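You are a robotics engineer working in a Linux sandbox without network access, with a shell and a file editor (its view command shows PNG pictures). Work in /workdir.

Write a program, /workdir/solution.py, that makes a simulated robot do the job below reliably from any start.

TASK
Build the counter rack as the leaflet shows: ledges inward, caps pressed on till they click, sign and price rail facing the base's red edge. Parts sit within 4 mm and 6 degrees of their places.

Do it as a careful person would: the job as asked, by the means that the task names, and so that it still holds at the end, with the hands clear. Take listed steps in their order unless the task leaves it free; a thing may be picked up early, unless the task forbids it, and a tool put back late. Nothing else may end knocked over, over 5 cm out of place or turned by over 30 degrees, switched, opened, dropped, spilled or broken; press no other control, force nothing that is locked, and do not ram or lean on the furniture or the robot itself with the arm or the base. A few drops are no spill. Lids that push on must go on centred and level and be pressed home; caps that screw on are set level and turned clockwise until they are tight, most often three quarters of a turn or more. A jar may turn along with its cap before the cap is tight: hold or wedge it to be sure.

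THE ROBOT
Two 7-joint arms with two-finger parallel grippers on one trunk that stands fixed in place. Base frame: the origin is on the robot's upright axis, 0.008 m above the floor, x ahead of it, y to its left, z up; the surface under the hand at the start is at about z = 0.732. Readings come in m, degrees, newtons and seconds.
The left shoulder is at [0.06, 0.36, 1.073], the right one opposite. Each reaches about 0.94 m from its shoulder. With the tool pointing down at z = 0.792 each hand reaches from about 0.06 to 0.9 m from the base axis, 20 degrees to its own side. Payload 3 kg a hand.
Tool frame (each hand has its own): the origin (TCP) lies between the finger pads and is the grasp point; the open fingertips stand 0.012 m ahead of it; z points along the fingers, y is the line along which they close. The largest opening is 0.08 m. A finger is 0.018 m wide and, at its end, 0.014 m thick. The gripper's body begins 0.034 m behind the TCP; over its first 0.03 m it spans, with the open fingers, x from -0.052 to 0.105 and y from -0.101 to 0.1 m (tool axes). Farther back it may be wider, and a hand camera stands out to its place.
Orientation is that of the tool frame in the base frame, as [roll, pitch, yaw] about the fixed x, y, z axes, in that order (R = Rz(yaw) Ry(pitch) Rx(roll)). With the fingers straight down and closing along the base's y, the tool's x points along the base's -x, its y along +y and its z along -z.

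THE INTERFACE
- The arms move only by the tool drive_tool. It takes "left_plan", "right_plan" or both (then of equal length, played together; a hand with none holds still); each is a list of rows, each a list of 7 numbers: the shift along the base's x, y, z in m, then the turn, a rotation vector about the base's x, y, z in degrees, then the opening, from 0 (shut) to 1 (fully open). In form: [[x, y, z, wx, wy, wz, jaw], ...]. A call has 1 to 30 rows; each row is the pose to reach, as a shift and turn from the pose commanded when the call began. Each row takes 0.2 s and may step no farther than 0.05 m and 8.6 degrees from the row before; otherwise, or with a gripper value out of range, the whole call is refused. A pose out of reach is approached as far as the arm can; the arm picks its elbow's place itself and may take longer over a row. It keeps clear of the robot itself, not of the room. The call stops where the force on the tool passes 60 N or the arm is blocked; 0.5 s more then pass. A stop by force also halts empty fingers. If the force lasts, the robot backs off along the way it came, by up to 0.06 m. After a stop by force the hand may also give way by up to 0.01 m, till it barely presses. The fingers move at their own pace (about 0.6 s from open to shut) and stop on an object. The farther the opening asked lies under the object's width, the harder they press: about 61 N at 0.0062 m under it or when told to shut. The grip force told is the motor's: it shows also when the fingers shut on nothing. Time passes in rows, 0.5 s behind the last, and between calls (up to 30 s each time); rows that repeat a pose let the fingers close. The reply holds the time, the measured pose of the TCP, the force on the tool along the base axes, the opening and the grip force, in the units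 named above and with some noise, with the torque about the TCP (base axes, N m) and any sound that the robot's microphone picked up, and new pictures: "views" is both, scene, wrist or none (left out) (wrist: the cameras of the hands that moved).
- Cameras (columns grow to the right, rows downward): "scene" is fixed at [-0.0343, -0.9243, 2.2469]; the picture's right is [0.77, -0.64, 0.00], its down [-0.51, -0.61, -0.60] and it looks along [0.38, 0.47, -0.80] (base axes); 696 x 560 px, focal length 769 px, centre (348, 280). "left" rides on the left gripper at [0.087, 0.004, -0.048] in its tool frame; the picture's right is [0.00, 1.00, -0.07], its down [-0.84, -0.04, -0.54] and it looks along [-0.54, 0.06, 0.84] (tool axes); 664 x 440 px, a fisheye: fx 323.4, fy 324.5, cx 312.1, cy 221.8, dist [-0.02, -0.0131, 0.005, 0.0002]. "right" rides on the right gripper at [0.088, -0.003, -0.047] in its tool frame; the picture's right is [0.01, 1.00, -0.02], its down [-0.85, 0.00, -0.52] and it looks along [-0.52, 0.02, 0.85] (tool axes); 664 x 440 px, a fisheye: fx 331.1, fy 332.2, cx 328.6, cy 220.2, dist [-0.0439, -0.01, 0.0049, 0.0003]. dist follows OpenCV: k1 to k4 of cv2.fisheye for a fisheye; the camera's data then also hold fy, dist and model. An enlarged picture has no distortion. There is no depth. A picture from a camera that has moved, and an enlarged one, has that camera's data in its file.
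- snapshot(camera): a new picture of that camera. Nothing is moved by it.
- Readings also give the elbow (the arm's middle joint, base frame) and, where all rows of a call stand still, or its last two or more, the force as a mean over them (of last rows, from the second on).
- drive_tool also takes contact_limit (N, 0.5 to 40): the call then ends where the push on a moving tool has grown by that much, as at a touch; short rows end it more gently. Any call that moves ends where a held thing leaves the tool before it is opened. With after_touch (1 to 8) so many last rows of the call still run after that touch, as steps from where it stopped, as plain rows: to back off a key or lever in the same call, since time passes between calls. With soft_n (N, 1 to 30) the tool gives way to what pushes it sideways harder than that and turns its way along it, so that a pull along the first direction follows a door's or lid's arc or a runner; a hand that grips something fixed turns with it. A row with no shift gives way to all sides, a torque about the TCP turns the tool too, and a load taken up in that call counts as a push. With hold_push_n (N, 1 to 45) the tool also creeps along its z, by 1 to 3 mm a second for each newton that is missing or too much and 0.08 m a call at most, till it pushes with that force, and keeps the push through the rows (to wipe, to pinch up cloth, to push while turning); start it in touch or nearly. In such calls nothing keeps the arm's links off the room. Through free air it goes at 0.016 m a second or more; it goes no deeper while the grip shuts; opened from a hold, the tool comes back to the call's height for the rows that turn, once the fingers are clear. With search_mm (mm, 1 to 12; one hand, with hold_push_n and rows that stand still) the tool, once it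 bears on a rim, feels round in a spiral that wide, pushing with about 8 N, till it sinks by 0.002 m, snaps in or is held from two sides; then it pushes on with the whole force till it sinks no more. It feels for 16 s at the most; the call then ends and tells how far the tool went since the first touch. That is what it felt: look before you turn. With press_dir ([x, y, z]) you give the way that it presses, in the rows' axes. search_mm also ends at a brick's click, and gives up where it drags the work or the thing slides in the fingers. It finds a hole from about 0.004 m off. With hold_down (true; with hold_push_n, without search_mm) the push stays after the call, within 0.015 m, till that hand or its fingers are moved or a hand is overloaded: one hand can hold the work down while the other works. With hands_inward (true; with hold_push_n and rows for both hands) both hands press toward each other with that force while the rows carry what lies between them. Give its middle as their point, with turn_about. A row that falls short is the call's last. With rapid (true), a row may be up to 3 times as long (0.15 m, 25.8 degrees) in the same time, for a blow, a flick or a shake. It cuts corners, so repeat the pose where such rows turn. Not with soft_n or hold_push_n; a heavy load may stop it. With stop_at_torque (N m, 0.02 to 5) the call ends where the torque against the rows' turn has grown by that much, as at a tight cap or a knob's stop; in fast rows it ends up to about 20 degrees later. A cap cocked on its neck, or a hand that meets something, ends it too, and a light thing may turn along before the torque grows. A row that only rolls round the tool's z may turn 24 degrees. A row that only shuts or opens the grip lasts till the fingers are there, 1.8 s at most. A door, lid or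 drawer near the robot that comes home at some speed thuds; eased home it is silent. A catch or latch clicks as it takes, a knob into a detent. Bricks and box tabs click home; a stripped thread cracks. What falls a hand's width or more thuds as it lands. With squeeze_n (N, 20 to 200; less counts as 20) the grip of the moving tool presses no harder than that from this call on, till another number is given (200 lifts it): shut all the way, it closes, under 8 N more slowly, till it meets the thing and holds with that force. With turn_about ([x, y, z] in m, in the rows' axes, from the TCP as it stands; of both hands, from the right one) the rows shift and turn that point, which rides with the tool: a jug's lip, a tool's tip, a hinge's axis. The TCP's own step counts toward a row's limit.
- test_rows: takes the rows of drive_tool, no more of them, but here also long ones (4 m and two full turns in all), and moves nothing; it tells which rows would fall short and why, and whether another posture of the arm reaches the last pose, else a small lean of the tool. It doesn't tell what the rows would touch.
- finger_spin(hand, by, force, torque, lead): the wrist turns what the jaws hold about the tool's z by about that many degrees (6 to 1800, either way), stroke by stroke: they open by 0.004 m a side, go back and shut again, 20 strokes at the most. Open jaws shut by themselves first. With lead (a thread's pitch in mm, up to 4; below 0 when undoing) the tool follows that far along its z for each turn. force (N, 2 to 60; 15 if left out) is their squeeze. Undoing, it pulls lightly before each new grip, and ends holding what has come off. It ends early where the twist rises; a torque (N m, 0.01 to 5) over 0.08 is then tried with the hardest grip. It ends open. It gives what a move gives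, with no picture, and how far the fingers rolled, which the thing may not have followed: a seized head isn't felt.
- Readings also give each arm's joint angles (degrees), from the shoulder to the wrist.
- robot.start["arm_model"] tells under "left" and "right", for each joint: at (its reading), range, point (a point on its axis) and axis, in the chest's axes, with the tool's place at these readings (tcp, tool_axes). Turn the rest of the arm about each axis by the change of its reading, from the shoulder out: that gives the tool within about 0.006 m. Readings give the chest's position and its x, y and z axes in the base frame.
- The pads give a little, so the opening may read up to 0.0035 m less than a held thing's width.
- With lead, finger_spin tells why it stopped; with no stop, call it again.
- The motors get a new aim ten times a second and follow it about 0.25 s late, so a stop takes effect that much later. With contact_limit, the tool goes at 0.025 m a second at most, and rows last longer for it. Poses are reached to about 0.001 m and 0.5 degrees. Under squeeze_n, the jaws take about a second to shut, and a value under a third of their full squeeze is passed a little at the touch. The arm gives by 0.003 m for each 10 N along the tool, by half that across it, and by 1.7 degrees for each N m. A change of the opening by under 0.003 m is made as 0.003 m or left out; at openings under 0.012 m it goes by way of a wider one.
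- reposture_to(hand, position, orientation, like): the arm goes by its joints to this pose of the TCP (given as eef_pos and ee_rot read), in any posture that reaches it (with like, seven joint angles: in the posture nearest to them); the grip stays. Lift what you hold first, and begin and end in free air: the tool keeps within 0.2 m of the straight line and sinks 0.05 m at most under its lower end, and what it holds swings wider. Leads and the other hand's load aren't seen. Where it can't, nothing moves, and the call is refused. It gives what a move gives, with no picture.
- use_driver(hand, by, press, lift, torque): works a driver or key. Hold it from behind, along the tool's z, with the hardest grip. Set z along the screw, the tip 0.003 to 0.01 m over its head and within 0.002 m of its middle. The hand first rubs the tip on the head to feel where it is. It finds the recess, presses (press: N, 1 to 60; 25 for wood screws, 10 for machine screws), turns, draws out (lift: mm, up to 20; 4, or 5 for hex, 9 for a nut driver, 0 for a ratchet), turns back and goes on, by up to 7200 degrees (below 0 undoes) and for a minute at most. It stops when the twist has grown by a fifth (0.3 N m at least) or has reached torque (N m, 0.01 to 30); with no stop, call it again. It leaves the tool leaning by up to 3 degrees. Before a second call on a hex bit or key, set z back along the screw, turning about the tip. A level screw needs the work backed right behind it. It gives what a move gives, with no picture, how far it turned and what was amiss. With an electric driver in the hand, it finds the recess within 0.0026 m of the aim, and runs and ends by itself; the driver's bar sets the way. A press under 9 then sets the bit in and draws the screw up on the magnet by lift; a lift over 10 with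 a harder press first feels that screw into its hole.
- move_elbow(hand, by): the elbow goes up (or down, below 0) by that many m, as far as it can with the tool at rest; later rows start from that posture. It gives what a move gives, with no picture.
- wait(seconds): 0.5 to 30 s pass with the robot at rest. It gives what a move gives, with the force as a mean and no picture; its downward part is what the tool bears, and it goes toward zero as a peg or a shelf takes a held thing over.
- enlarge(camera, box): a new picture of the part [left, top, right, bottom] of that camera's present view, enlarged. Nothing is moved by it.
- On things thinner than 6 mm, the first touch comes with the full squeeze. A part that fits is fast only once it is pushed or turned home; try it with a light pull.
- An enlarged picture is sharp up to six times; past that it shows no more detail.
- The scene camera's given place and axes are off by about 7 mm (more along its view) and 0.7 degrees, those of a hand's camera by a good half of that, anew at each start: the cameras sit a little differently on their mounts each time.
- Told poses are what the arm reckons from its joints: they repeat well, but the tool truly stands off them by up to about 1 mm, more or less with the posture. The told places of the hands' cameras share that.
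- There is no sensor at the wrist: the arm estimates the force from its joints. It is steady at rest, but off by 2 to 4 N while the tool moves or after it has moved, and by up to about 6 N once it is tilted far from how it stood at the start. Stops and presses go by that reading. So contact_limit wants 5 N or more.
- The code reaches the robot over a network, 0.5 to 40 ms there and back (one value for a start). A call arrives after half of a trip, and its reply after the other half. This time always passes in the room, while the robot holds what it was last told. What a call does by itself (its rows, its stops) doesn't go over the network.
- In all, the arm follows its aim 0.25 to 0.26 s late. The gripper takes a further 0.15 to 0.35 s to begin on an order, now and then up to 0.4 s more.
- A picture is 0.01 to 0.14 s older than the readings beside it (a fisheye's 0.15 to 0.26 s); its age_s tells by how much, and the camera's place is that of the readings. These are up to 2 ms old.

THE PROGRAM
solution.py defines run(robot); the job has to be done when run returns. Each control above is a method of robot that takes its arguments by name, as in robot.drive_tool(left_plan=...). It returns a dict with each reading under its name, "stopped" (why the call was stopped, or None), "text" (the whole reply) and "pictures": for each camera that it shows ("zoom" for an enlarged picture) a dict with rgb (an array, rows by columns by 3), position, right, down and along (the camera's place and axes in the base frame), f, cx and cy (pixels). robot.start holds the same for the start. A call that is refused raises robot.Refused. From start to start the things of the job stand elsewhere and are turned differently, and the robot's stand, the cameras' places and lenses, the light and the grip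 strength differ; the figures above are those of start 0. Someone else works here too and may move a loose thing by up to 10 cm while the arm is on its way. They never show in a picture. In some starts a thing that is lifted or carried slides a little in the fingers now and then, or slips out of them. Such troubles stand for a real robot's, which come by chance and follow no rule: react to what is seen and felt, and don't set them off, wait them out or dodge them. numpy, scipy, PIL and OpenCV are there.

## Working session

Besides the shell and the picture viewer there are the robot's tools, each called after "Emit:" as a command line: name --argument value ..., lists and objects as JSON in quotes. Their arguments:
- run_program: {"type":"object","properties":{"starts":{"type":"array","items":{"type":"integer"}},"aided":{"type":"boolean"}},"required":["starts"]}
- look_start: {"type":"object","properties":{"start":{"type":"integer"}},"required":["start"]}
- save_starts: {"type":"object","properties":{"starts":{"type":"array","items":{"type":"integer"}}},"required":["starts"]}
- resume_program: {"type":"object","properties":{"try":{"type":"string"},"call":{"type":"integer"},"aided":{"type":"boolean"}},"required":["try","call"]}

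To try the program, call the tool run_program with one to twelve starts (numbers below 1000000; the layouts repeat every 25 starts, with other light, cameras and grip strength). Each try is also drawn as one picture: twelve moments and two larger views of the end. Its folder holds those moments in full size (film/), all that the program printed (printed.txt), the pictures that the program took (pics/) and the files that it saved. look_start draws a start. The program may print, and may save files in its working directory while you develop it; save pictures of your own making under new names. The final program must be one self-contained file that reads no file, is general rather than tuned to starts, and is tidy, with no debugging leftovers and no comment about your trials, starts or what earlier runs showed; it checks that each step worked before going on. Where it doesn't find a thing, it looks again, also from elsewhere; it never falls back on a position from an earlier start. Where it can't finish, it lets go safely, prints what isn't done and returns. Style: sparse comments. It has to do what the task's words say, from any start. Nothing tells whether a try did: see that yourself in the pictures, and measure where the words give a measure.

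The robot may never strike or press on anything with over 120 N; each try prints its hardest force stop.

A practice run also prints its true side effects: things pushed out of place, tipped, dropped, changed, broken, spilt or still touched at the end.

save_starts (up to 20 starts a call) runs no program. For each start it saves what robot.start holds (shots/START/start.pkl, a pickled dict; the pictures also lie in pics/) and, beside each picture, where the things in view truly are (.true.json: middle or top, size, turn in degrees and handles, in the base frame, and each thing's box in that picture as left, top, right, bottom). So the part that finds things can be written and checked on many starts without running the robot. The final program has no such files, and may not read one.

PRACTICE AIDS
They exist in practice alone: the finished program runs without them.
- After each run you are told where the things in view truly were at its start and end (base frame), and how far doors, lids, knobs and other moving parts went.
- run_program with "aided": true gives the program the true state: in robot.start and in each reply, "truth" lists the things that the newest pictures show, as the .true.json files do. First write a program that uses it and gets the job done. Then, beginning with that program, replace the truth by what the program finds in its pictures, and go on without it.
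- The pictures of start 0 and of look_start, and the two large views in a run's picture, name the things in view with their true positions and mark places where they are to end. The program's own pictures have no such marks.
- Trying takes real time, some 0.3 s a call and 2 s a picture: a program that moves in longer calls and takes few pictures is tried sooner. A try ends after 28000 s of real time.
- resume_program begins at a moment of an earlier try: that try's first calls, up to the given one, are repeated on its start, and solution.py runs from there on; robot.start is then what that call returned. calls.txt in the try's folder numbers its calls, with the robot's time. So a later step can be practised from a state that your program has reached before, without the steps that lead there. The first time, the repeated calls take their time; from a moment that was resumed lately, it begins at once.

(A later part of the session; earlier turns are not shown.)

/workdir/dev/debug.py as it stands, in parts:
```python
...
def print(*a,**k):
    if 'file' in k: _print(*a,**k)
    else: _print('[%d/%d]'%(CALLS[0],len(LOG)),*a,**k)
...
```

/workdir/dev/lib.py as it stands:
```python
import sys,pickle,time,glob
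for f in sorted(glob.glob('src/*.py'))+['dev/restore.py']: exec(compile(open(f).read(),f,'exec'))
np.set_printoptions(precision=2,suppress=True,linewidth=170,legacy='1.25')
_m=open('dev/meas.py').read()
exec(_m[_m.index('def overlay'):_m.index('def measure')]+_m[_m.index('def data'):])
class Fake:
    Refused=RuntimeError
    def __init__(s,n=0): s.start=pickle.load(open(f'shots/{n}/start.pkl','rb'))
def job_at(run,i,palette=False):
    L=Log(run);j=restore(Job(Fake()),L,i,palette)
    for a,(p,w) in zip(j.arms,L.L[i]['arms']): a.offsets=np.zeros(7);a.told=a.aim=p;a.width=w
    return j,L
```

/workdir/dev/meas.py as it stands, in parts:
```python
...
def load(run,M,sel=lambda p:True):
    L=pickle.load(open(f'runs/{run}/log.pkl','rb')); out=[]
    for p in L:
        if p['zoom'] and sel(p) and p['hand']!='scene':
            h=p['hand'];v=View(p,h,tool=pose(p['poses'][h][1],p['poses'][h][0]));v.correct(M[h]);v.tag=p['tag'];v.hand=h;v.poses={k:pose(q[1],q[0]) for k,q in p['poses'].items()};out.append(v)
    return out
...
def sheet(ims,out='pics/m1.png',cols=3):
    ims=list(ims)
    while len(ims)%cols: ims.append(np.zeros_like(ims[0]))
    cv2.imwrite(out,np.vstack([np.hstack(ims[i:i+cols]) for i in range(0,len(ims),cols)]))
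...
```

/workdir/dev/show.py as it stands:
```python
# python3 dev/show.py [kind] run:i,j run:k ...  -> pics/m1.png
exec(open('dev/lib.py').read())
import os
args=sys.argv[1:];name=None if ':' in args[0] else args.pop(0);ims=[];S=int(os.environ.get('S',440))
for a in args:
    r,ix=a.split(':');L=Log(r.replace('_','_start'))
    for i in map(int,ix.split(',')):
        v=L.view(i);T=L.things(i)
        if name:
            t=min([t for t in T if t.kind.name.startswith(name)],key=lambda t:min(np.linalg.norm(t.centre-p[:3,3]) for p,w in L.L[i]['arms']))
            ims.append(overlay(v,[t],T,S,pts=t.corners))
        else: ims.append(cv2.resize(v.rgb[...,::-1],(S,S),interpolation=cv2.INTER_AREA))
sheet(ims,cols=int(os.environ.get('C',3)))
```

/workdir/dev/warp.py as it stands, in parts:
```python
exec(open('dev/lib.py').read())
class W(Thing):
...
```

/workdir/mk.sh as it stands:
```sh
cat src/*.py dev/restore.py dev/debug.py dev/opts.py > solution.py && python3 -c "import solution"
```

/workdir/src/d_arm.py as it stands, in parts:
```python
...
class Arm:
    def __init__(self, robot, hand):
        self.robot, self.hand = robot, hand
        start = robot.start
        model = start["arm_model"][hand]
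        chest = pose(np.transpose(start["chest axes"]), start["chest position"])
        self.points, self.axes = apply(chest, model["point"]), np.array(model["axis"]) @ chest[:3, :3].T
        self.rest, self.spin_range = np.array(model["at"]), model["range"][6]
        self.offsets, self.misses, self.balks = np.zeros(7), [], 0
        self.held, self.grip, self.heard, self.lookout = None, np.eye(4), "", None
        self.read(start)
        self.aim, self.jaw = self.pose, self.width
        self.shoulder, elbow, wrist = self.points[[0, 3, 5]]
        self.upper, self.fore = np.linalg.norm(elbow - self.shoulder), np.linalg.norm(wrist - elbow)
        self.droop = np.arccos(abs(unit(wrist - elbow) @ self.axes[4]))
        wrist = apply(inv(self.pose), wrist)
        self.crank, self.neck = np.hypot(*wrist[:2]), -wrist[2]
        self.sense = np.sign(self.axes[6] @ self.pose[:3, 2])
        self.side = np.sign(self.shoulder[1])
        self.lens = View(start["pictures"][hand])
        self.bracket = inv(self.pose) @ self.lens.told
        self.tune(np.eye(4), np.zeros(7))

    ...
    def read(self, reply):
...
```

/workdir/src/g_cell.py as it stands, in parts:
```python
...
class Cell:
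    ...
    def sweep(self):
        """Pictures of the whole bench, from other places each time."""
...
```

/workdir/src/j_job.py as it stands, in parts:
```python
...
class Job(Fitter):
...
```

```bash
cd /workdir && export OMP_NUM_THREADS=1 && S=330 C=4 python3 dev/show.py 018_33:1,4,5,6,14,15,16,18 && ls runs | tr '\n' ' '; ls shots | tr '\n' ' '; df -h /workdir | tail -1; cat dev/meas.py | head -50
```

```text
002_start1 006_start1 008_start0 009_start10 009_start11 009_start2 009_start26 009_start3 009_start4 009_start5 009_start6 009_start7 009_start8 009_start9 010_start0 011_start0 013_start0 014_start0 014_start26 014_start4 014_start9 015_start0 016_start0 016_start10 016_start26 016_start9 017_start0 017_start10 017_start2 017_start3 017_start5 017_start6 017_start9 018_start10 018_start26 018_start27 018_start29 018_start32 018_start33 018_start36 019_start27 020_start27 021_start27 022_start27 023_start27 0 1 10 11 2 3 4 5 6 7 8 9 /dev/vda        252G  6.5G   75G   8% /
import sys,pickle,time
for f in ('a_core','b_fit','c_find'): exec(open(f'src/{f}.py').read())
np.set_printoptions(precision=2,suppress=True,linewidth=170)

def load(run,M,sel=lambda p:True):
    L=pickle.load(open(f'runs/{run}/log.pkl','rb')); out=[]
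    for p in L:
        if p['zoom'] and sel(p) and p['hand']!='scene':
            h=p['hand'];v=View(p,h,tool=pose(p['poses'][h][1],p['poses'][h][0]));v.correct(M[h]);v.tag=p['tag'];v.hand=h;v.poses={k:pose(q[1],q[0]) for k,q in p['poses'].items()};out.append(v)
    return out
def views_of(path):
    out=[]
    for d in pickle.load(open(path,'rb')):
        v=View.__new__(View);v.__dict__=d;v.cache={};out.append(v)
    return out
def overlay(view,things,others=(),size=660,crop=True,pts=None):
    ms=[Marks(view,t,[*things,*others],spacing=3) for t in things]
    uv=np.concatenate([m.uv for m in ms]) if pts is None else view.project(pts)
    if crop and len(uv):
        lo,hi=uv.min(0)-12,uv.max(0)+12
    else: lo,hi=np.zeros(2),view.size
    k=size/max(hi-lo)
    im=cv2.warpAffine(view.rgb[...,::-1],np.array([[k,0,-lo[0]*k],[0,k,-lo[1]*k]]),(size,size),flags=cv2.INTER_CUBIC)
    for m in ms:
        for p,o,s in zip((m.uv-lo)*k,m.step,m.step):
            cv2.circle(im,tuple(np.round(p*8).astype(int)),6,(0,255,0) if o else (255,255,0) if s else (255,0,255),-1,cv2.LINE_AA,3)
    return im
def sheet(ims,out='pics/m1.png',cols=3):
    ims=list(ims)
    while len(ims)%cols: ims.append(np.zeros_like(ims[0]))
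    cv2.imwrite(out,np.vstack([np.hstack(ims[i:i+cols]) for i in range(0,len(ims),cols)]))
def measure(views,build,dims,poses,free,stages=(4,2,1,.6,.4,.4),dspread=2,fixed=(),tint=None):
    names=[k for k in dims if k not in fixed]; nd=len(names); nf=len(free)
    x=np.zeros(nd+nf*len(poses)+3*len(views))
    spread=np.array([dspread*MM]*nd+[(.01 if k<3 else .1) for k in free]*len(poses)+[.3*MM]*3*len(views))
    base=[v.pose.copy() for v in views]
    def get(x):
        d=dict(dims)
        for k,v in zip(names,x): d[k]+=v/MM
        Ts=[]
        for i,T in enumerate(poses):
            v=np.zeros(6);v[list(free)]=x[nd+nf*i:nd+nf*(i+1)];Ts.append(T@twist(v))
        for i,v in enumerate(views):
            v.pose=shift(*x[nd+nf*len(poses)+3*i:][:3])@base[i]; v.eye=v.pose[:3,3]
        return d,Ts
    for st in stages:
        d,Ts=get(x); SHAPES['m']=Shape(build(**d),tint); th=[Thing('m',T) for T in Ts]
        pairs=[(i,Marks(v,t,th,5,4*(st<3))) for v in views for i,t in enumerate(th)]; pairs=[(i,m) for i,m in pairs if len(m.uv)]
        sizes=[np.maximum(st*MM*m.view.f[0]/m.depth,1.6) for _,m in pairs]
        marks=[m.search(int(np.median(s)+2)) for (_,m),s in zip(pairs,sizes)]
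```

View /workdir/pics/m1.png

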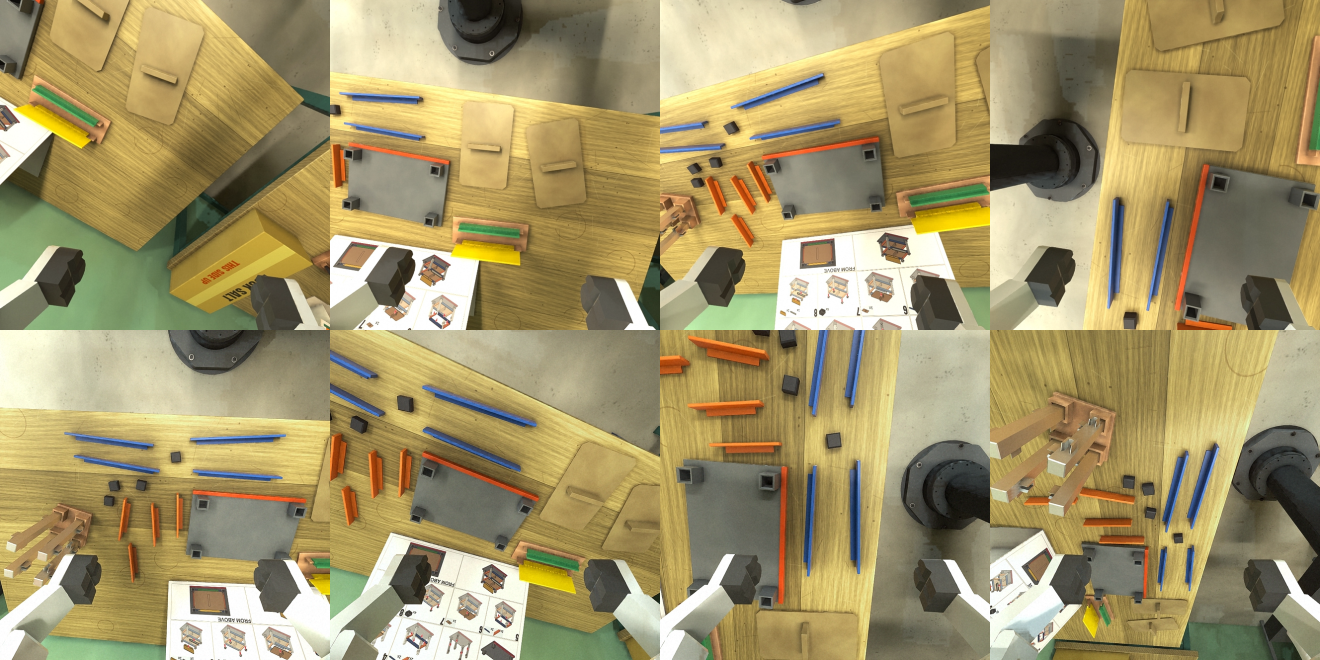

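Emit:
save_starts --starts '[100,101,102,103,104,105,106,107,108,109,110,111,125,126,127,128,129,130,131,132]'

```text
shots/100: start.pkl, pics/000_scene.true.json, pics/000_right.true.json, pics/000_left.true.json
shots/101: start.pkl, pics/000_scene.true.json, pics/000_right.true.json, pics/000_left.true.json
shots/102: start.pkl, pics/000_scene.true.json, pics/000_right.true.json, pics/000_left.true.json
shots/103: start.pkl, pics/000_scene.true.json, pics/000_right.true.json, pics/000_left.true.json
shots/104: start.pkl, pics/000_scene.true.json, pics/000_right.true.json, pics/000_left.true.json
shots/105: start.pkl, pics/000_scene.true.json, pics/000_right.true.json, pics/000_left.true.json
shots/106: start.pkl, pics/000_scene.true.json, pics/000_right.true.json, pics/000_left.true.json
shots/107: start.pkl, pics/000_scene.true.json, pics/000_right.true.json, pics/000_left.true.json
shots/108: start.pkl, pics/000_scene.true.json, pics/000_right.true.json, pics/000_left.true.json
shots/109: start.pkl, pics/000_scene.true.json, pics/000_right.true.json, pics/000_left.true.json
shots/110: start.pkl, pics/000_scene.true.json, pics/000_right.true.json, pics/000_left.true.json
shots/111: start.pkl, pics/000_scene.true.json, pics/000_right.true.json, pics/000_left.true.json
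shots/125: start.pkl, pics/000_scene.true.json, pics/000_right.true.json, pics/000_left.true.json
shots/126: start.pkl, pics/000_scene.true.json, pics/000_right.true.json, pics/000_left.true.json
shots/127: start.pkl, pics/000_scene.true.json, pics/000_right.true.json, pics/000_left.true.json
shots/128: start.pkl, pics/000_scene.true.json, pics/000_right.true.json, pics/000_left.true.json
shots/129: start.pkl, pics/000_scene.true.json, pics/000_right.true.json, pics/000_left.true.json
shots/130: start.pkl, pics/000_scene.true.json, pics/000_right.true.json, pics/000_left.true.json
shots/131: start.pkl, pics/000_scene.true.json, pics/000_right.true.json, pics/000_left.true.json
shots/132: start.pkl, pics/000_scene.true.json, pics/000_right.true.json, pics/000_left.true.json
```

```bash
cd /workdir && ls shots/0 shots/0/pics; python3 -c "
import json;d=json.load(open('shots/0/pics/000_left.true.json'));print(json.dumps(d)[:1800])"
```

```text
shots/0:
pics
start.pkl

shots/0/pics:
000_left.json
000_left.png
000_left.true.json
000_right.json
000_right.png
000_right.true.json
000_scene.json
000_scene.png
000_scene.true.json
{"time_s": 0.0, "things": [{"name": "shelf board", "centre": [0.717, 0.346, 0.75], "size": [0.218, 0.127, 0.035], "yaw": -7.0, "tilt": 0, "foot_top_z": [0.732, 0.768], "box": [410, 66, 557, 254]}, {"name": "yellow header sign", "centre": [0.902, 0.23, 0.784], "size": [0.171, 0.012, 0.066], "yaw": -94.0, "tilt": 0, "foot_top_z": [0.75, 0.817], "box": [320, 297, 454, 348]}, {"name": "green price rail", "centre": [0.852, 0.233, 0.764], "size": [0.161, 0.012, 0.026], "yaw": -94.0, "tilt": 0, "foot_top_z": [0.75, 0.777], "box": [328, 271, 453, 293]}, {"name": "shelf board", "centre": [0.695, 0.176, 0.75], "size": [0.218, 0.127, 0.035], "yaw": -7.0, "tilt": 0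, "foot_top_z": [0.732, 0.768], "box": [282, 40, 441, 246]}, {"name": "counter rack base", "centre": [0.756, -0.057, 0.753], "size": [0.281, 0.192, 0.042], "yaw": -96.0, "tilt": 0, "foot_top_z": [0.732, 0.775], "box": [34, 117, 268, 299]}, {"name": "long beam", "centre": [0.618, -0.079, 0.744], "size": [0.211, 0.016, 0.024], "yaw": -103.0, "tilt": 0, "foot_top_z": [0.732, 0.756], "box": [18, 56, 203, 146]}, {"name": "long beam", "centre": [0.547, -0.064, 0.744], "size": [0.211, 0.016, 0.024], "yaw": -100.0, "tilt": 0, "foot_top_z": [0.732, 0.756], "box": [12, -19, 216, 92]}, {"name": "short beam", "centre": [0.756, -0.251, 0.744], "size": [0.12, 0.016, 0.024], "yaw": -1.0, "tilt": 0, "foot_top_z": [0.732, 0.756], "box": [15, 181, 56, 266]}, {"name": "short beam", "centre": [0.753, -0.306, 0.744], "size": [0.12, 0.016, 0.024], "yaw": -9.0, "tilt": 0, "foot_top_z": [0.732, 0.756], "box": [-3, 183, 31, 263]}, {"name": "short beam", "centre": [0.741, -0.345, 0.744], "size": [0.12, 0.016, 0.024], "yaw": -2.0, "tilt": 0, "foot_top_z": [0.732, 0.756], "box": [-20, 178, 16, 256]}, {"name": "long beam", "centre": [0.58, -0.376, 0.
```

Emit:
save_starts --starts '[133,134,135,136,150,151,152,153,154,155,156,157,158,159,160,161,175,176,177,33]'

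```text
shots/133: start.pkl, pics/000_scene.true.json, pics/000_right.true.json, pics/000_left.true.json
shots/134: start.pkl, pics/000_scene.true.json, pics/000_right.true.json, pics/000_left.true.json
shots/135: start.pkl, pics/000_scene.true.json, pics/000_right.true.json, pics/000_left.true.json
shots/136: start.pkl, pics/000_scene.true.json, pics/000_right.true.json, pics/000_left.true.json
shots/150: start.pkl, pics/000_scene.true.json, pics/000_right.true.json, pics/000_left.true.json
shots/151: start.pkl, pics/000_scene.true.json, pics/000_right.true.json, pics/000_left.true.json
shots/152: start.pkl, pics/000_scene.true.json, pics/000_right.true.json, pics/000_left.true.json
shots/153: start.pkl, pics/000_scene.true.json, pics/000_right.true.json, pics/000_left.true.json
shots/154: start.pkl, pics/000_scene.true.json, pics/000_right.true.json, pics/000_left.true.json
shots/155: start.pkl, pics/000_scene.true.json, pics/000_right.true.json, pics/000_left.true.json
shots/156: start.pkl, pics/000_scene.true.json, pics/000_right.true.json, pics/000_left.true.json
shots/157: start.pkl, pics/000_scene.true.json, pics/000_right.true.json, pics/000_left.true.json
shots/158: start.pkl, pics/000_scene.true.json, pics/000_right.true.json, pics/000_left.true.json
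shots/159: start.pkl, pics/000_scene.true.json, pics/000_right.true.json, pics/000_left.true.json
shots/160: start.pkl, pics/000_scene.true.json, pics/000_right.true.json, pics/000_left.true.json
shots/161: start.pkl, pics/000_scene.true.json, pics/000_right.true.json, pics/000_left.true.json
shots/175: start.pkl, pics/000_scene.true.json, pics/000_right.true.json, pics/000_left.true.json
shots/176: start.pkl, pics/000_scene.true.json, pics/000_right.true.json, pics/000_left.true.json
shots/177: start.pkl, pics/000_scene.true.json, pics/000_right.true.json, pics/000_left.true.json
shots/33: start.pkl, pics/000_scene.true.json, pics/000_right.true.json, pics/000_left.true.json
```

```bash
cd /workdir && export OMP_NUM_THREADS=1 && cat > /tmp/a.py <<'E'
exec(open('dev/lib.py').read())
import os
ns=sorted(int(n) for n in os.listdir('shots') if int(n)>11)
ims=[]
for n in ns:
    s=pickle.load(open(f'shots/{n}/start.pkl','rb'))
    im=np.ascontiguousarray(cv2.resize(s['pictures']['left']['rgb'][:360,:520,::-1],(234,162),interpolation=cv2.INTER_AREA))
    cv2.putText(im,str(n),(3,14),0,.5,(0,0,255),2);ims.append(im)
sheet(ims,cols=7)
E
python3 /tmp/a.py
```

```text
(no output)
```

View /workdir/pics/m1.png

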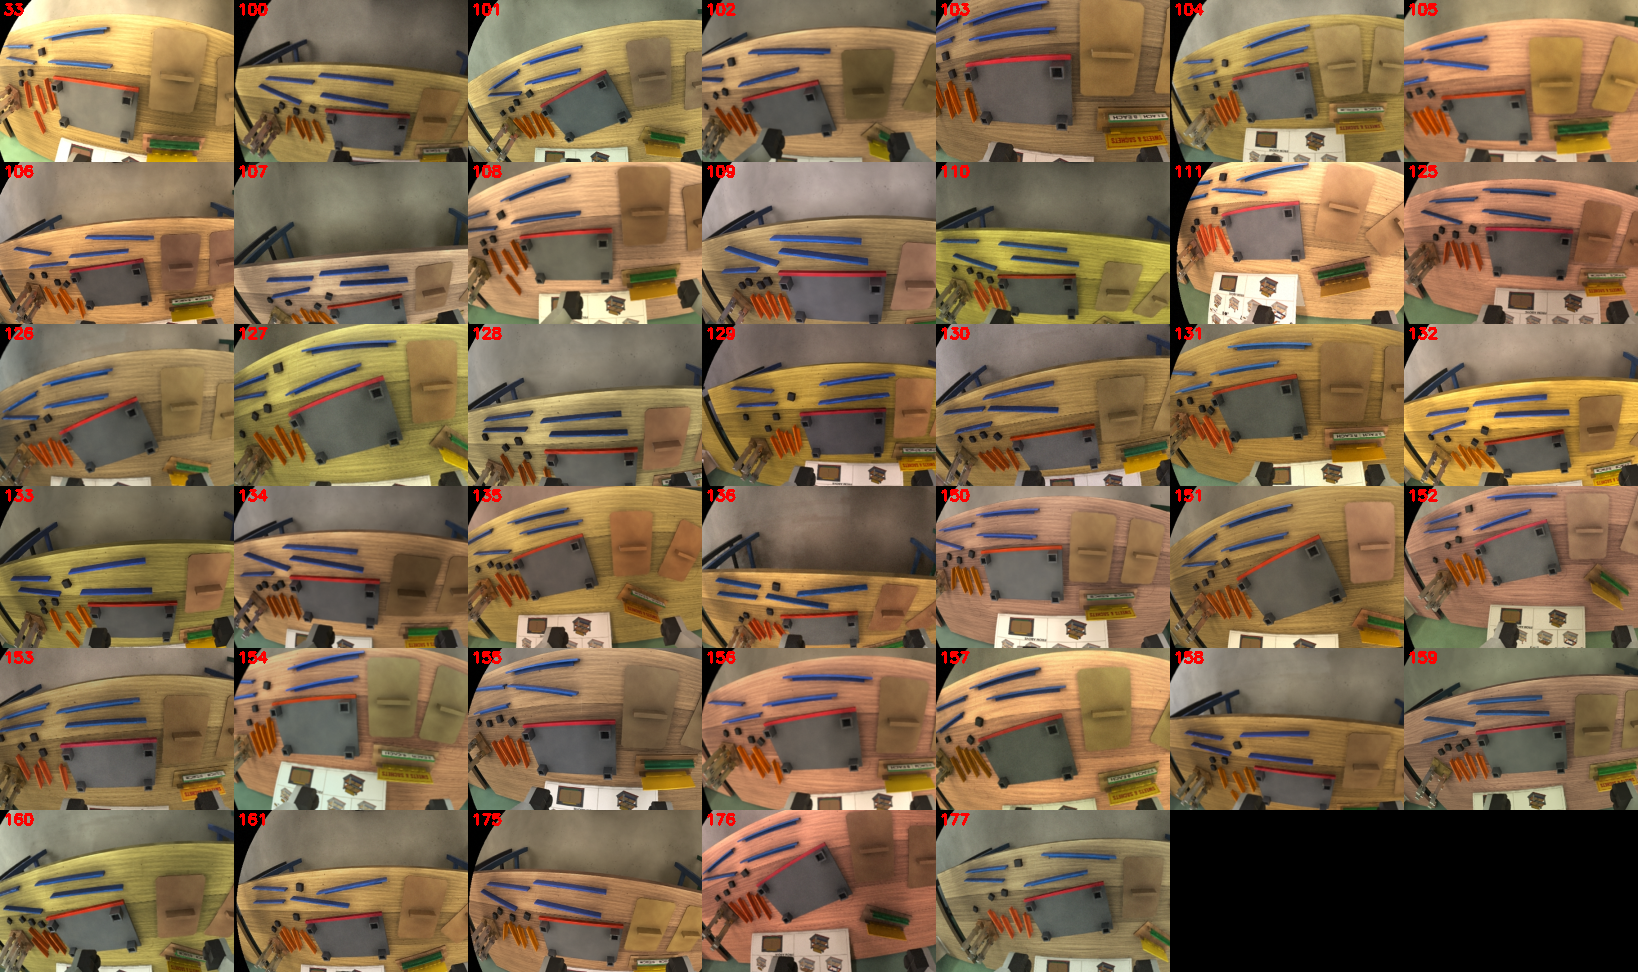

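```bash
cd /workdir && cat > dev/opts.py <<'E'
def _run(robot):
    Job(robot).sweep()
E
sh mk.sh
```

```text
(no output)
```

Emit:
run_program --starts '[110,111,132,129,157,176,152,156,133,134]' --aided true

```text
start 110: the program ran to its end; ended at 101 s after 72 calls; force stops 0; side effects: none; picture: runs/026_start110/film.png
truly, at the start (base frame, m): shelf board middle [0.735, 0.407, 0.754], turned -20.0 degrees; yellow header sign middle [0.942, 0.259, 0.786], turned -122.0 degrees; green price rail middle [0.901, 0.284, 0.767], turned -122.0 degrees; shelf board middle [0.701, 0.227, 0.754], turned -1.0 degrees; counter rack base middle [0.755, -0.037, 0.757], turned -83.0 degrees; long beam middle [0.612, -0.01, 0.748], turned -91.0 degrees; long beam middle [0.569, -0.046, 0.748], turned -92.0 degrees; short beam middle [0.805, -0.194, 0.748], turned 2.0 degrees; short beam middle [0.797, -0.227, 0.748], turned 2.0 degrees; short beam middle [0.779, -0.281, 0.748], turned 15.0 degrees; long beam middle [0.64, -0.281, 0.748], turned -100.0 degrees; long beam middle [0.564, -0.337, 0.748], turned -89.0 degrees; short beam middle [0.837, -0.318, 0.748], turned 5.0 degrees; rack post middle [0.816, -0.386, 0.832], turned 90.0 degrees; rack post middle [0.764, -0.386, 0.832], turned 0.0 degrees; rack post middle [0.826, -0.444, 0.832], turned 0.0 degrees
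truly, at the end (base frame, m): shelf board middle [0.735, 0.407, 0.754], turned -20.0 degrees; yellow header sign middle [0.942, 0.259, 0.786], turned -122.0 degrees; green price rail middle [0.901, 0.284, 0.767], turned -122.0 degrees; shelf board middle [0.701, 0.227, 0.754], turned -1.0 degrees; counter rack base middle [0.755, -0.037, 0.757], turned -83.0 degrees; long beam middle [0.612, -0.01, 0.748], turned -91.0 degrees; long beam middle [0.569, -0.046, 0.748], turned -92.0 degrees; short beam middle [0.805, -0.194, 0.748], turned 2.0 degrees; short beam middle [0.797, -0.227, 0.748], turned 2.0 degrees; short beam middle [0.779, -0.281, 0.748], turned 15.0 degrees; long beam middle [0.64, -0.281, 0.748], turned -100.0 degrees; long beam middle [0.564, -0.337, 0.748], turned -89.0 degrees; short beam middle [0.837, -0.318, 0.748], turned 5.0 degrees; rack post middle [0.816, -0.386, 0.832], turned 90.0 degrees; rack post middle [0.764, -0.386, 0.832], turned 0.0 degrees; rack post middle [0.826, -0.444, 0.832], turned 0.0 degrees
                                                                                                                                                                                                                                                                                                                                                                                                                                                                                                                                                                                                                                                                                                                                                                                                                                                                                                                                                                                                                                                                                                                                                                                                                                                                                                                                                                                              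                                                                                                                                                                                                                                                                                                                                                                                                                                                                                                                                                                                                                                                                                                                                                                                                                                                                                                                                                                                                                                                                                                                                                                               
real 63 cpu 2 mem 143

start 111: the program ran to its end; ended at 99 s after 72 calls; force stops 0; side effects: none; picture: runs/026_start111/film.png
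truly, at the start (base frame, m): shelf board middle [0.718, 0.4, 0.765], turned -42.0 degrees; yellow header sign middle [0.931, 0.236, 0.799], turned 108.0 degrees; green price rail middle [0.883, 0.22, 0.779], turned 108.0 degrees; shelf board middle [0.672, 0.209, 0.765], turned -8.0 degrees; counter rack base middle [0.767, -0.049, 0.769], turned -87.0 degrees; long beam middle [0.612, -0.114, 0.76], turned -103.0 degrees; long beam middle [0.574, 0.006, 0.76], turned -85.0 degrees; short beam middle [0.783, -0.226, 0.76], turned 10.0 degrees; short beam middle [0.772, -0.287, 0.76], turned -11.0 degrees; short beam middle [0.767, -0.331, 0.76], turned 3.0 degrees; long beam middle [0.587, -0.369, 0.76], turned -95.0 degrees; long beam middle [0.534, -0.336, 0.76], turned -101.0 degrees; short beam middle [0.791, -0.368, 0.76], turned 2.0 degrees; rack post middle [0.845, -0.427, 0.847], turned 106.0 degrees; rack post middle [0.793, -0.442, 0.847], turned 16.0 degrees; rack post middle [0.872, -0.483, 0.847], turned 16.0 degrees
truly, at the end (base frame, m): shelf board middle [0.718, 0.4, 0.765], turned -42.0 degrees; yellow header sign middle [0.931, 0.236, 0.799], turned 108.0 degrees; green price rail middle [0.883, 0.22, 0.779], turned 108.0 degrees; shelf board middle [0.672, 0.209, 0.765], turned -8.0 degrees; counter rack base middle [0.767, -0.049, 0.769], turned -87.0 degrees; long beam middle [0.612, -0.114, 0.76], turned -103.0 degrees; long beam middle [0.574, 0.006, 0.76], turned -85.0 degrees; short beam middle [0.783, -0.226, 0.76], turned 10.0 degrees; short beam middle [0.772, -0.287, 0.76], turned -11.0 degrees; short beam middle [0.767, -0.331, 0.76], turned 3.0 degrees; long beam middle [0.587, -0.369, 0.76], turned -95.0 degrees; long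 beam middle [0.534, -0.336, 0.76], turned -101.0 degrees; short beam middle [0.791, -0.368, 0.76], turned 2.0 degrees; rack post middle [0.845, -0.427, 0.847], turned 106.0 degrees; rack post middle [0.793, -0.442, 0.847], turned 16.0 degrees; rack post middle [0.872, -0.483, 0.847], turned 16.0 degrees
                                                                                                                                                                                                                                                                                                                                                                                                                                                                                                                                                                                                                                                                                                                                                                                                                                                                                                                                                                                                                                                                                                                                                                                                                                                                                                                                                                                                                                                                                                                                                                                                                                                                                                                                                                                                                                                                                                                                                                                                                                                                                                                                                                              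                                                                                                                                                                                                                                                                                                                                                                                               
real 63 cpu 2 mem 145

start 132: the program ran to its end; ended at 101 s after 72 calls; force stops 0; side effects: none; picture: runs/026_start132/film.png
truly, at the start (base frame, m): shelf board middle [0.694, 0.421, 0.761], turned -24.0 degrees; yellow header sign middle [0.916, 0.283, 0.793], turned -83.0 degrees; green price rail middle [0.868, 0.277, 0.774], turned -83.0 degrees; shelf board middle [0.678, 0.199, 0.761], turned 3.0 degrees; counter rack base middle [0.785, -0.031, 0.764], turned -82.0 degrees; long beam middle [0.614, 0.006, 0.755], turned -92.0 degrees; long beam middle [0.568, -0.047, 0.755], turned -91.0 degrees; short beam middle [0.796, -0.203, 0.755], turned 17.0 degrees; short beam middle [0.794, -0.253, 0.755], turned 2.0 degrees; short beam middle [0.782, -0.295, 0.755], turned -1.0 degrees; long beam middle [0.643, -0.311, 0.755], turned -80.0 degrees; long beam middle [0.579, -0.281, 0.755], turned -92.0 degrees; short beam middle [0.821, -0.359, 0.755], turned 2.0 degrees; rack post middle [0.79, -0.413, 0.839], turned 125.0 degrees; rack post middle [0.747, -0.443, 0.839], turned 35.0 degrees; rack post middle [0.832, -0.455, 0.839], turned 30.0 degrees
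truly, at the end (base frame, m): shelf board middle [0.694, 0.421, 0.761], turned -24.0 degrees; yellow header sign middle [0.916, 0.283, 0.793], turned -83.0 degrees; green price rail middle [0.868, 0.277, 0.774], turned -83.0 degrees; shelf board middle [0.678, 0.199, 0.761], turned 3.0 degrees; counter rack base middle [0.785, -0.031, 0.764], turned -82.0 degrees; long beam middle [0.614, 0.006, 0.755], turned -92.0 degrees; long beam middle [0.568, -0.047, 0.755], turned -91.0 degrees; short beam middle [0.796, -0.203, 0.755], turned 17.0 degrees; short beam middle [0.794, -0.253, 0.755], turned 2.0 degrees; short beam middle [0.782, -0.295, 0.755], turned -1.0 degrees; long beam middle [0.643, -0.311, 0.755], turned -80.0 degrees; long beam middle [0.579, -0.281, 0.755], turned -92.0 degrees; short beam middle [0.821, -0.359, 0.755], turned 2.0 degrees; rack post middle [0.79, -0.413, 0.839], turned 125.0 degrees; rack post middle [0.747, -0.443, 0.839], turned 35.0 degrees; rack post middle [0.832, -0.455, 0.839], turned 30.0 degrees
                                                                                                                                                                                                                                                                                                                                                                                                                                                                                                                                                                                                                                                                                                                                                                                                                                                                                                                                                                                                                                                                                                                                                                                                                                                                                                                                                                                              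                                                                                                                                                                                                                                                                                                                                                                                                                                                                                                                                                                                                                                                                                                                                                                                                                                                                                                                                                                                                                                                                                                                                                                               
real 65 cpu 2 mem 143

start 129: the program ran to its end; ended at 101 s after 73 calls; force stops 0; side effects: none; picture: runs/026_start129/film.png
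truly, at the start (base frame, m): shelf board middle [0.655, 0.434, 0.754], turned -3.0 degrees; yellow header sign middle [0.865, 0.342, 0.788], turned -91.0 degrees; green price rail middle [0.814, 0.343, 0.768], turned -91.0 degrees; shelf board middle [0.658, 0.274, 0.754], turned 6.0 degrees; counter rack base middle [0.761, 0.046, 0.757], turned -85.0 degrees; long beam middle [0.627, 0.077, 0.748], turned -81.0 degrees; long beam middle [0.565, 0.087, 0.748], turned -80.0 degrees; short beam middle [0.79, -0.135, 0.748], turned -4.0 degrees; short beam middle [0.819, -0.173, 0.748], turned 2.0 degrees; short beam middle [0.81, -0.21, 0.748], turned 2.0 degrees; long beam middle [0.644, -0.293, 0.748], turned -90.0 degrees; long beam middle [0.582, -0.295, 0.748], turned -99.0 degrees; short beam middle [0.848, -0.253, 0.748], turned 4.0 degrees; rack post middle [0.89, -0.324, 0.836], turned 92.0 degrees; rack post middle [0.835, -0.326, 0.836], turned 2.0 degrees; rack post middle [0.903, -0.384, 0.836], turned 2.0 degrees
truly, at the end (base frame, m): shelf board middle [0.655, 0.434, 0.754], turned -3.0 degrees; yellow header sign middle [0.865, 0.342, 0.788], turned -91.0 degrees; green price rail middle [0.814, 0.343, 0.768], turned -91.0 degrees; shelf board middle [0.658, 0.274, 0.754], turned 6.0 degrees; counter rack base middle [0.761, 0.046, 0.757], turned -85.0 degrees; long beam middle [0.627, 0.077, 0.748], turned -81.0 degrees; long beam middle [0.565, 0.087, 0.748], turned -80.0 degrees; short beam middle [0.79, -0.135, 0.748], turned -4.0 degrees; short beam middle [0.819, -0.173, 0.748], turned 2.0 degrees; short beam middle [0.81, -0.21, 0.748], turned 2.0 degrees; long beam middle [0.644, -0.293, 0.748], turned -90.0 degrees; long beam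 middle [0.582, -0.295, 0.748], turned -99.0 degrees; short beam middle [0.848, -0.253, 0.748], turned 4.0 degrees; rack post middle [0.89, -0.324, 0.836], turned 92.0 degrees; rack post middle [0.835, -0.326, 0.836], turned 2.0 degrees; rack post middle [0.903, -0.384, 0.836], turned 2.0 degrees
                                                                                                                                                                                                                                                                                                                                                                                                                                                                                                                                                                                                                                                                                                                                                                                                                                                                                                                                                                                                                                                                                                                                                                                                                                                                                                                                                                                                                                                                                                                                                                                                                                                                                                                                                                                                                                                                                                                                                                                                                                                                                                                                                                                      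                                                                                                                                                                                                                                                                                                                                                                                       
real 65 cpu 2 mem 142

start 157: the program ran to its end; ended at 95 s after 69 calls; force stops 0; side effects: none; picture: runs/026_start157/film.png
truly, at the start (base frame, m): shelf board middle [0.694, 0.421, 0.761], turned -24.0 degrees; yellow header sign middle [0.916, 0.283, 0.793], turned -83.0 degrees; green price rail middle [0.868, 0.277, 0.774], turned -83.0 degrees; shelf board middle [0.678, 0.199, 0.761], turned 3.0 degrees; counter rack base middle [0.785, -0.031, 0.764], turned -82.0 degrees; long beam middle [0.614, 0.006, 0.755], turned -92.0 degrees; long beam middle [0.568, -0.047, 0.755], turned -91.0 degrees; short beam middle [0.796, -0.203, 0.755], turned 17.0 degrees; short beam middle [0.794, -0.253, 0.755], turned 2.0 degrees; short beam middle [0.782, -0.295, 0.755], turned -1.0 degrees; long beam middle [0.643, -0.311, 0.755], turned -80.0 degrees; long beam middle [0.579, -0.281, 0.755], turned -92.0 degrees; short beam middle [0.821, -0.359, 0.755], turned 2.0 degrees; rack post middle [0.79, -0.413, 0.839], turned 125.0 degrees; rack post middle [0.747, -0.443, 0.839], turned 35.0 degrees; rack post middle [0.832, -0.455, 0.839], turned 30.0 degrees
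truly, at the end (base frame, m): shelf board middle [0.694, 0.421, 0.761], turned -24.0 degrees; yellow header sign middle [0.916, 0.283, 0.793], turned -83.0 degrees; green price rail middle [0.868, 0.277, 0.774], turned -83.0 degrees; shelf board middle [0.678, 0.199, 0.761], turned 3.0 degrees; counter rack base middle [0.785, -0.031, 0.764], turned -82.0 degrees; long beam middle [0.614, 0.006, 0.755], turned -92.0 degrees; long beam middle [0.568, -0.047, 0.755], turned -91.0 degrees; short beam middle [0.796, -0.203, 0.755], turned 17.0 degrees; short beam middle [0.794, -0.253, 0.755], turned 2.0 degrees; short beam middle [0.782, -0.295, 0.755], turned -1.0 degrees; long beam middle [0.643, -0.311, 0.755], turned -80.0 degrees; long beam middle [0.579, -0.281, 0.755], turned -92.0 degrees; short beam middle [0.821, -0.359, 0.755], turned 2.0 degrees; rack post middle [0.79, -0.413, 0.839], turned 125.0 degrees; rack post middle [0.747, -0.443, 0.839], turned 35.0 degrees; rack post middle [0.832, -0.455, 0.839], turned 30.0 degrees
                                                                                                                                                                                                                                                                                                                                                                                                                                                                                                                                                                                                                                                                                                                                                                                                                                                                                                                                                                                                                                                                                                                                                                                                                                                                                                                                                                                              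                                                                                                                                                                                                                                                                                                                                                                                                                                                                                                                                                                                                                                                                                                                                                                                                                                                                                                                                                                                                                                                                                                                                                                               
real 61 cpu 2 mem 143

start 176: the program ran to its end; ended at 98 s after 70 calls; force stops 0; side effects: none; picture: runs/026_start176/film.png
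truly, at the start (base frame, m): shelf board middle [0.671, 0.491, 0.763], turned 7.0 degrees; yellow header sign middle [0.936, 0.374, 0.796], turned 70.0 degrees; green price rail middle [0.89, 0.391, 0.777], turned 70.0 degrees; shelf board middle [0.641, 0.312, 0.763], turned 6.0 degrees; counter rack base middle [0.756, 0.088, 0.767], turned -68.0 degrees; long beam middle [0.624, 0.005, 0.758], turned -85.0 degrees; long beam middle [0.556, 0.02, 0.758], turned -85.0 degrees; short beam middle [0.815, -0.075, 0.758], turned 9.0 degrees; short beam middle [0.805, -0.118, 0.758], turned 2.0 degrees; short beam middle [0.823, -0.171, 0.758], turned 5.0 degrees; long beam middle [0.661, -0.244, 0.758], turned -93.0 degrees; long beam middle [0.606, -0.217, 0.758], turned -77.0 degrees; short beam middle [0.83, -0.216, 0.758], turned 23.0 degrees; rack post middle [0.846, -0.262, 0.843], turned 117.0 degrees; rack post middle [0.799, -0.286, 0.843], turned 27.0 degrees; rack post middle [0.881, -0.311, 0.843], turned 27.0 degrees
truly, at the end (base frame, m): shelf board middle [0.671, 0.491, 0.763], turned 7.0 degrees; yellow header sign middle [0.936, 0.374, 0.796], turned 70.0 degrees; green price rail middle [0.89, 0.391, 0.777], turned 70.0 degrees; shelf board middle [0.641, 0.312, 0.763], turned 6.0 degrees; counter rack base middle [0.756, 0.088, 0.767], turned -68.0 degrees; long beam middle [0.624, 0.005, 0.758], turned -85.0 degrees; long beam middle [0.556, 0.02, 0.758], turned -85.0 degrees; short beam middle [0.815, -0.075, 0.758], turned 9.0 degrees; short beam middle [0.805, -0.118, 0.758], turned 2.0 degrees; short beam middle [0.823, -0.171, 0.758], turned 5.0 degrees; long beam middle [0.661, -0.244, 0.758], turned -93.0 degrees; long beam middle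 [0.606, -0.217, 0.758], turned -77.0 degrees; short beam middle [0.83, -0.216, 0.758], turned 23.0 degrees; rack post middle [0.846, -0.262, 0.843], turned 117.0 degrees; rack post middle [0.799, -0.286, 0.843], turned 27.0 degrees; rack post middle [0.881, -0.311, 0.843], turned 27.0 degrees
                                                                                                                                                                                                                                                                                                                                                                                                                                                                                                                                                                                                                                                                                                                                                                                                                                                                                                                                                                                                                                                                                                                                                                                                                                                                                                                                                                                                                                                                                                                                                                                                                                                                                                                                                                                                                                                                                                                                                                                                                                                                                                                                                                                         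                                                                                                                                                                                                                                                                                                                                                                                    
real 62 cpu 2 mem 142

start 152: the program ran to its end; ended at 99 s after 73 calls; force stops 0; side effects: none; picture: runs/026_start152/film.png
truly, at the start (base frame, m): shelf board middle [0.624, 0.457, 0.753], turned -9.0 degrees; yellow header sign middle [0.882, 0.363, 0.785], turned 57.0 degrees; green price rail middle [0.841, 0.389, 0.766], turned 57.0 degrees; shelf board middle [0.655, 0.269, 0.753], turned 5.0 degrees; counter rack base middle [0.752, 0.038, 0.756], turned -76.0 degrees; long beam middle [0.626, 0.003, 0.748], turned -78.0 degrees; long beam middle [0.556, 0.076, 0.748], turned -93.0 degrees; short beam middle [0.81, -0.122, 0.748], turned -2.0 degrees; short beam middle [0.786, -0.167, 0.748], turned 7.0 degrees; short beam middle [0.827, -0.221, 0.748], turned 7.0 degrees; long beam middle [0.619, -0.276, 0.748], turned -95.0 degrees; long beam middle [0.579, -0.251, 0.748], turned -91.0 degrees; short beam middle [0.801, -0.275, 0.748], turned 15.0 degrees; rack post middle [0.882, -0.322, 0.831], turned 89.0 degrees; rack post middle [0.83, -0.321, 0.831], turned -1.0 degrees; rack post middle [0.891, -0.38, 0.831], turned -4.0 degrees
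truly, at the end (base frame, m): shelf board middle [0.624, 0.457, 0.753], turned -9.0 degrees; yellow header sign middle [0.882, 0.363, 0.785], turned 57.0 degrees; green price rail middle [0.841, 0.389, 0.766], turned 57.0 degrees; shelf board middle [0.655, 0.269, 0.753], turned 5.0 degrees; counter rack base middle [0.752, 0.038, 0.756], turned -76.0 degrees; long beam middle [0.626, 0.003, 0.748], turned -78.0 degrees; long beam middle [0.556, 0.076, 0.748], turned -93.0 degrees; short beam middle [0.81, -0.122, 0.748], turned -2.0 degrees; short beam middle [0.786, -0.167, 0.748], turned 7.0 degrees; short beam middle [0.827, -0.221, 0.748], turned 7.0 degrees; long beam middle [0.619, -0.276, 0.748], turned -95.0 degrees; long beam middle [0.579, -0.251, 0.748], turned -91.0 degrees; short beam middle [0.801, -0.275, 0.748], turned 15.0 degrees; rack post middle [0.882, -0.322, 0.831], turned 89.0 degrees; rack post middle [0.83, -0.321, 0.831], turned -1.0 degrees; rack post middle [0.891, -0.38, 0.831], turned -4.0 degrees
                                                                                                                                                                                                                                                                                                                                                                                                                                                                                                                                                                                                                                                                                                                                                                                                                                                                                                                                                                                                                                                                                                                                                                                                                                                                                                                                                                                                      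                                                                                                                                                                                                                                                                                                                                                                                                                                                                                                                                                                                                                                                                                                                                                                                                                                                                                                                                                                                                                                                                                                                                                                       
real 63 cpu 2 mem 143

start 156: the program ran to its end; ended at 102 s after 75 calls; force stops 0; side effects: none; picture: runs/026_start156/film.png
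truly, at the start (base frame, m): shelf board middle [0.648, 0.441, 0.759], turned 9.0 degrees; yellow header sign middle [0.856, 0.337, 0.792], turned 94.0 degrees; green price rail middle [0.807, 0.333, 0.772], turned -86.0 degrees; shelf board middle [0.665, 0.275, 0.759], turned 2.0 degrees; counter rack base middle [0.749, 0.031, 0.762], turned -82.0 degrees; long beam middle [0.617, 0.008, 0.753], turned -87.0 degrees; long beam middle [0.565, 0.086, 0.753], turned -93.0 degrees; short beam middle [0.877, -0.131, 0.753], turned -6.0 degrees; short beam middle [0.82, -0.182, 0.753], turned 13.0 degrees; short beam middle [0.856, -0.22, 0.753], turned 3.0 degrees; long beam middle [0.655, -0.221, 0.753], turned -87.0 degrees; long beam middle [0.59, -0.285, 0.753], turned -101.0 degrees; short beam middle [0.821, -0.277, 0.753], turned 6.0 degrees; rack post middle [0.832, -0.343, 0.839], turned 86.0 degrees; rack post middle [0.779, -0.339, 0.839], turned -4.0 degrees; rack post middle [0.837, -0.403, 0.839], turned 0.0 degrees
truly, at the end (base frame, m): shelf board middle [0.648, 0.441, 0.759], turned 9.0 degrees; yellow header sign middle [0.856, 0.337, 0.792], turned 94.0 degrees; green price rail middle [0.807, 0.333, 0.772], turned -86.0 degrees; shelf board middle [0.665, 0.275, 0.759], turned 2.0 degrees; counter rack base middle [0.749, 0.031, 0.762], turned -82.0 degrees; long beam middle [0.617, 0.008, 0.753], turned -87.0 degrees; long beam middle [0.565, 0.086, 0.753], turned -93.0 degrees; short beam middle [0.877, -0.131, 0.753], turned -6.0 degrees; short beam middle [0.82, -0.182, 0.753], turned 13.0 degrees; short beam middle [0.856, -0.22, 0.753], turned 3.0 degrees; long beam middle [0.655, -0.221, 0.753], turned -87.0 degrees; long beam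 middle [0.59, -0.285, 0.753], turned -101.0 degrees; short beam middle [0.821, -0.277, 0.753], turned 6.0 degrees; rack post middle [0.832, -0.343, 0.839], turned 86.0 degrees; rack post middle [0.779, -0.339, 0.839], turned -4.0 degrees; rack post middle [0.837, -0.403, 0.839], turned 0.0 degrees
                                                                                                                                                                                                                                                                                                                                                                                                                                                                                                                                                                                                                                                                                                                                                                                                                                                                                                                                                                                                                                                                                                                                                                                                                                                                                                                                                                                                                                                                                                                                                                                                                                                                                                                                                                                                                                                                                                                                                                                                                                                                                                                                                                                    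                                                                                                                                                                                                                                                                                                                                                                                         
real 64 cpu 2 mem 142

start 133: the program ran to its end; ended at 99 s after 73 calls; force stops 0; side effects: none; picture: runs/026_start133/film.png
truly, at the start (base frame, m): shelf board middle [0.687, 0.369, 0.754], turned 15.0 degrees; yellow header sign middle [0.909, 0.225, 0.786], turned 91.0 degrees; green price rail middle [0.862, 0.224, 0.767], turned 91.0 degrees; shelf board middle [0.659, 0.194, 0.754], turned 0.0 degrees; counter rack base middle [0.782, -0.029, 0.758], turned -94.0 degrees; long beam middle [0.648, -0.057, 0.749], turned -94.0 degrees; long beam middle [0.568, -0.065, 0.749], turned -88.0 degrees; short beam middle [0.747, -0.185, 0.749], turned 0.0 degrees; short beam middle [0.773, -0.245, 0.749], turned 2.0 degrees; short beam middle [0.76, -0.324, 0.749], turned -12.0 degrees; long beam middle [0.623, -0.331, 0.749], turned -100.0 degrees; long beam middle [0.569, -0.344, 0.749], turned -98.0 degrees; short beam middle [0.888, -0.309, 0.749], turned 1.0 degrees; rack post middle [0.815, -0.445, 0.831], turned 71.0 degrees; rack post middle [0.767, -0.428, 0.831], turned -19.0 degrees; rack post middle [0.805, -0.501, 0.831], turned -14.0 degrees
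truly, at the end (base frame, m): shelf board middle [0.687, 0.369, 0.754], turned 15.0 degrees; yellow header sign middle [0.909, 0.225, 0.786], turned 91.0 degrees; green price rail middle [0.862, 0.224, 0.767], turned 91.0 degrees; shelf board middle [0.659, 0.194, 0.754], turned 0.0 degrees; counter rack base middle [0.782, -0.029, 0.758], turned -94.0 degrees; long beam middle [0.648, -0.057, 0.749], turned -94.0 degrees; long beam middle [0.568, -0.065, 0.749], turned -88.0 degrees; short beam middle [0.747, -0.185, 0.749], turned 0.0 degrees; short beam middle [0.773, -0.245, 0.749], turned 2.0 degrees; short beam middle [0.76, -0.324, 0.749], turned -12.0 degrees; long beam middle [0.623, -0.331, 0.749], turned -100.0 degrees; long beam middle [0.569, -0.344, 0.749], turned -98.0 degrees; short beam middle [0.888, -0.309, 0.749], turned 1.0 degrees; rack post middle [0.815, -0.445, 0.831], turned 71.0 degrees; rack post middle [0.767, -0.428, 0.831], turned -19.0 degrees; rack post middle [0.805, -0.501, 0.831], turned -14.0 degrees
                                                                                                                                                                                                                                                                                                                                                                                                                                                                                                                                                                                                                                                                                                                                                                                                                                                                                                                                                                                                                                                                                                                                                                                                                                                                                                                                                                                              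                                                                                                                                                                                                                                                                                                                                                                                                                                                                                                                                                                                                                                                                                                                                                                                                                                                                                                                                                                                                                                                                                                                                                                               
real 64 cpu 2 mem 144

start 134: the program ran to its end; ended at 100 s after 72 calls; force stops 0; side effects: none; picture: runs/026_start134/film.png
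truly, at the start (base frame, m): shelf board middle [0.677, 0.39, 0.757], turned 4.0 degrees; yellow header sign middle [0.914, 0.326, 0.791], turned -89.0 degrees; green price rail middle [0.863, 0.326, 0.771], turned 91.0 degrees; shelf board middle [0.693, 0.226, 0.757], turned -3.0 degrees; counter rack base middle [0.753, -0.01, 0.761], turned -90.0 degrees; long beam middle [0.614, -0.018, 0.752], turned -99.0 degrees; long beam middle [0.571, -0.031, 0.752], turned -95.0 degrees; short beam middle [0.806, -0.183, 0.752], turned -4.0 degrees; short beam middle [0.799, -0.232, 0.752], turned -5.0 degrees; short beam middle [0.818, -0.283, 0.752], turned 0.0 degrees; long beam middle [0.658, -0.333, 0.752], turned -87.0 degrees; long beam middle [0.603, -0.248, 0.752], turned -107.0 degrees; short beam middle [0.824, -0.326, 0.752], turned -8.0 degrees; rack post middle [0.819, -0.387, 0.84], turned 127.0 degrees; rack post middle [0.775, -0.42, 0.84], turned 37.0 degrees; rack post middle [0.864, -0.429, 0.84], turned 37.0 degrees
truly, at the end (base frame, m): shelf board middle [0.677, 0.39, 0.757], turned 4.0 degrees; yellow header sign middle [0.914, 0.326, 0.791], turned -89.0 degrees; green price rail middle [0.863, 0.326, 0.771], turned 91.0 degrees; shelf board middle [0.693, 0.226, 0.757], turned -3.0 degrees; counter rack base middle [0.753, -0.01, 0.761], turned -90.0 degrees; long beam middle [0.614, -0.018, 0.752], turned -99.0 degrees; long beam middle [0.571, -0.031, 0.752], turned -95.0 degrees; short beam middle [0.806, -0.183, 0.752], turned -4.0 degrees; short beam middle [0.799, -0.232, 0.752], turned -5.0 degrees; short beam middle [0.818, -0.283, 0.752], turned 0.0 degrees; long beam middle [0.658, -0.333, 0.752], turned -87.0 degrees;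 long beam middle [0.603, -0.248, 0.752], turned -107.0 degrees; short beam middle [0.824, -0.326, 0.752], turned -8.0 degrees; rack post middle [0.819, -0.387, 0.84], turned 127.0 degrees; rack post middle [0.775, -0.42, 0.84], turned 37.0 degrees; rack post middle [0.864, -0.429, 0.84], turned 37.0 degrees
                                                                                                                                                                                                                                                                                                                                                                                                                                                                                                                                                                                                                                                                                                                                                                                                                                                                                                                                                                                                                                                                                                                                                                                                                                                                                                                                                                                                                                                                                                                                                                                                                                                                                                                                                                                                                                                                                                                                                                                                                                                                                                                                                                          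                                                                                                                                                                                                                                                                                                                                                                                                   
real 65 cpu 2 mem 142
```

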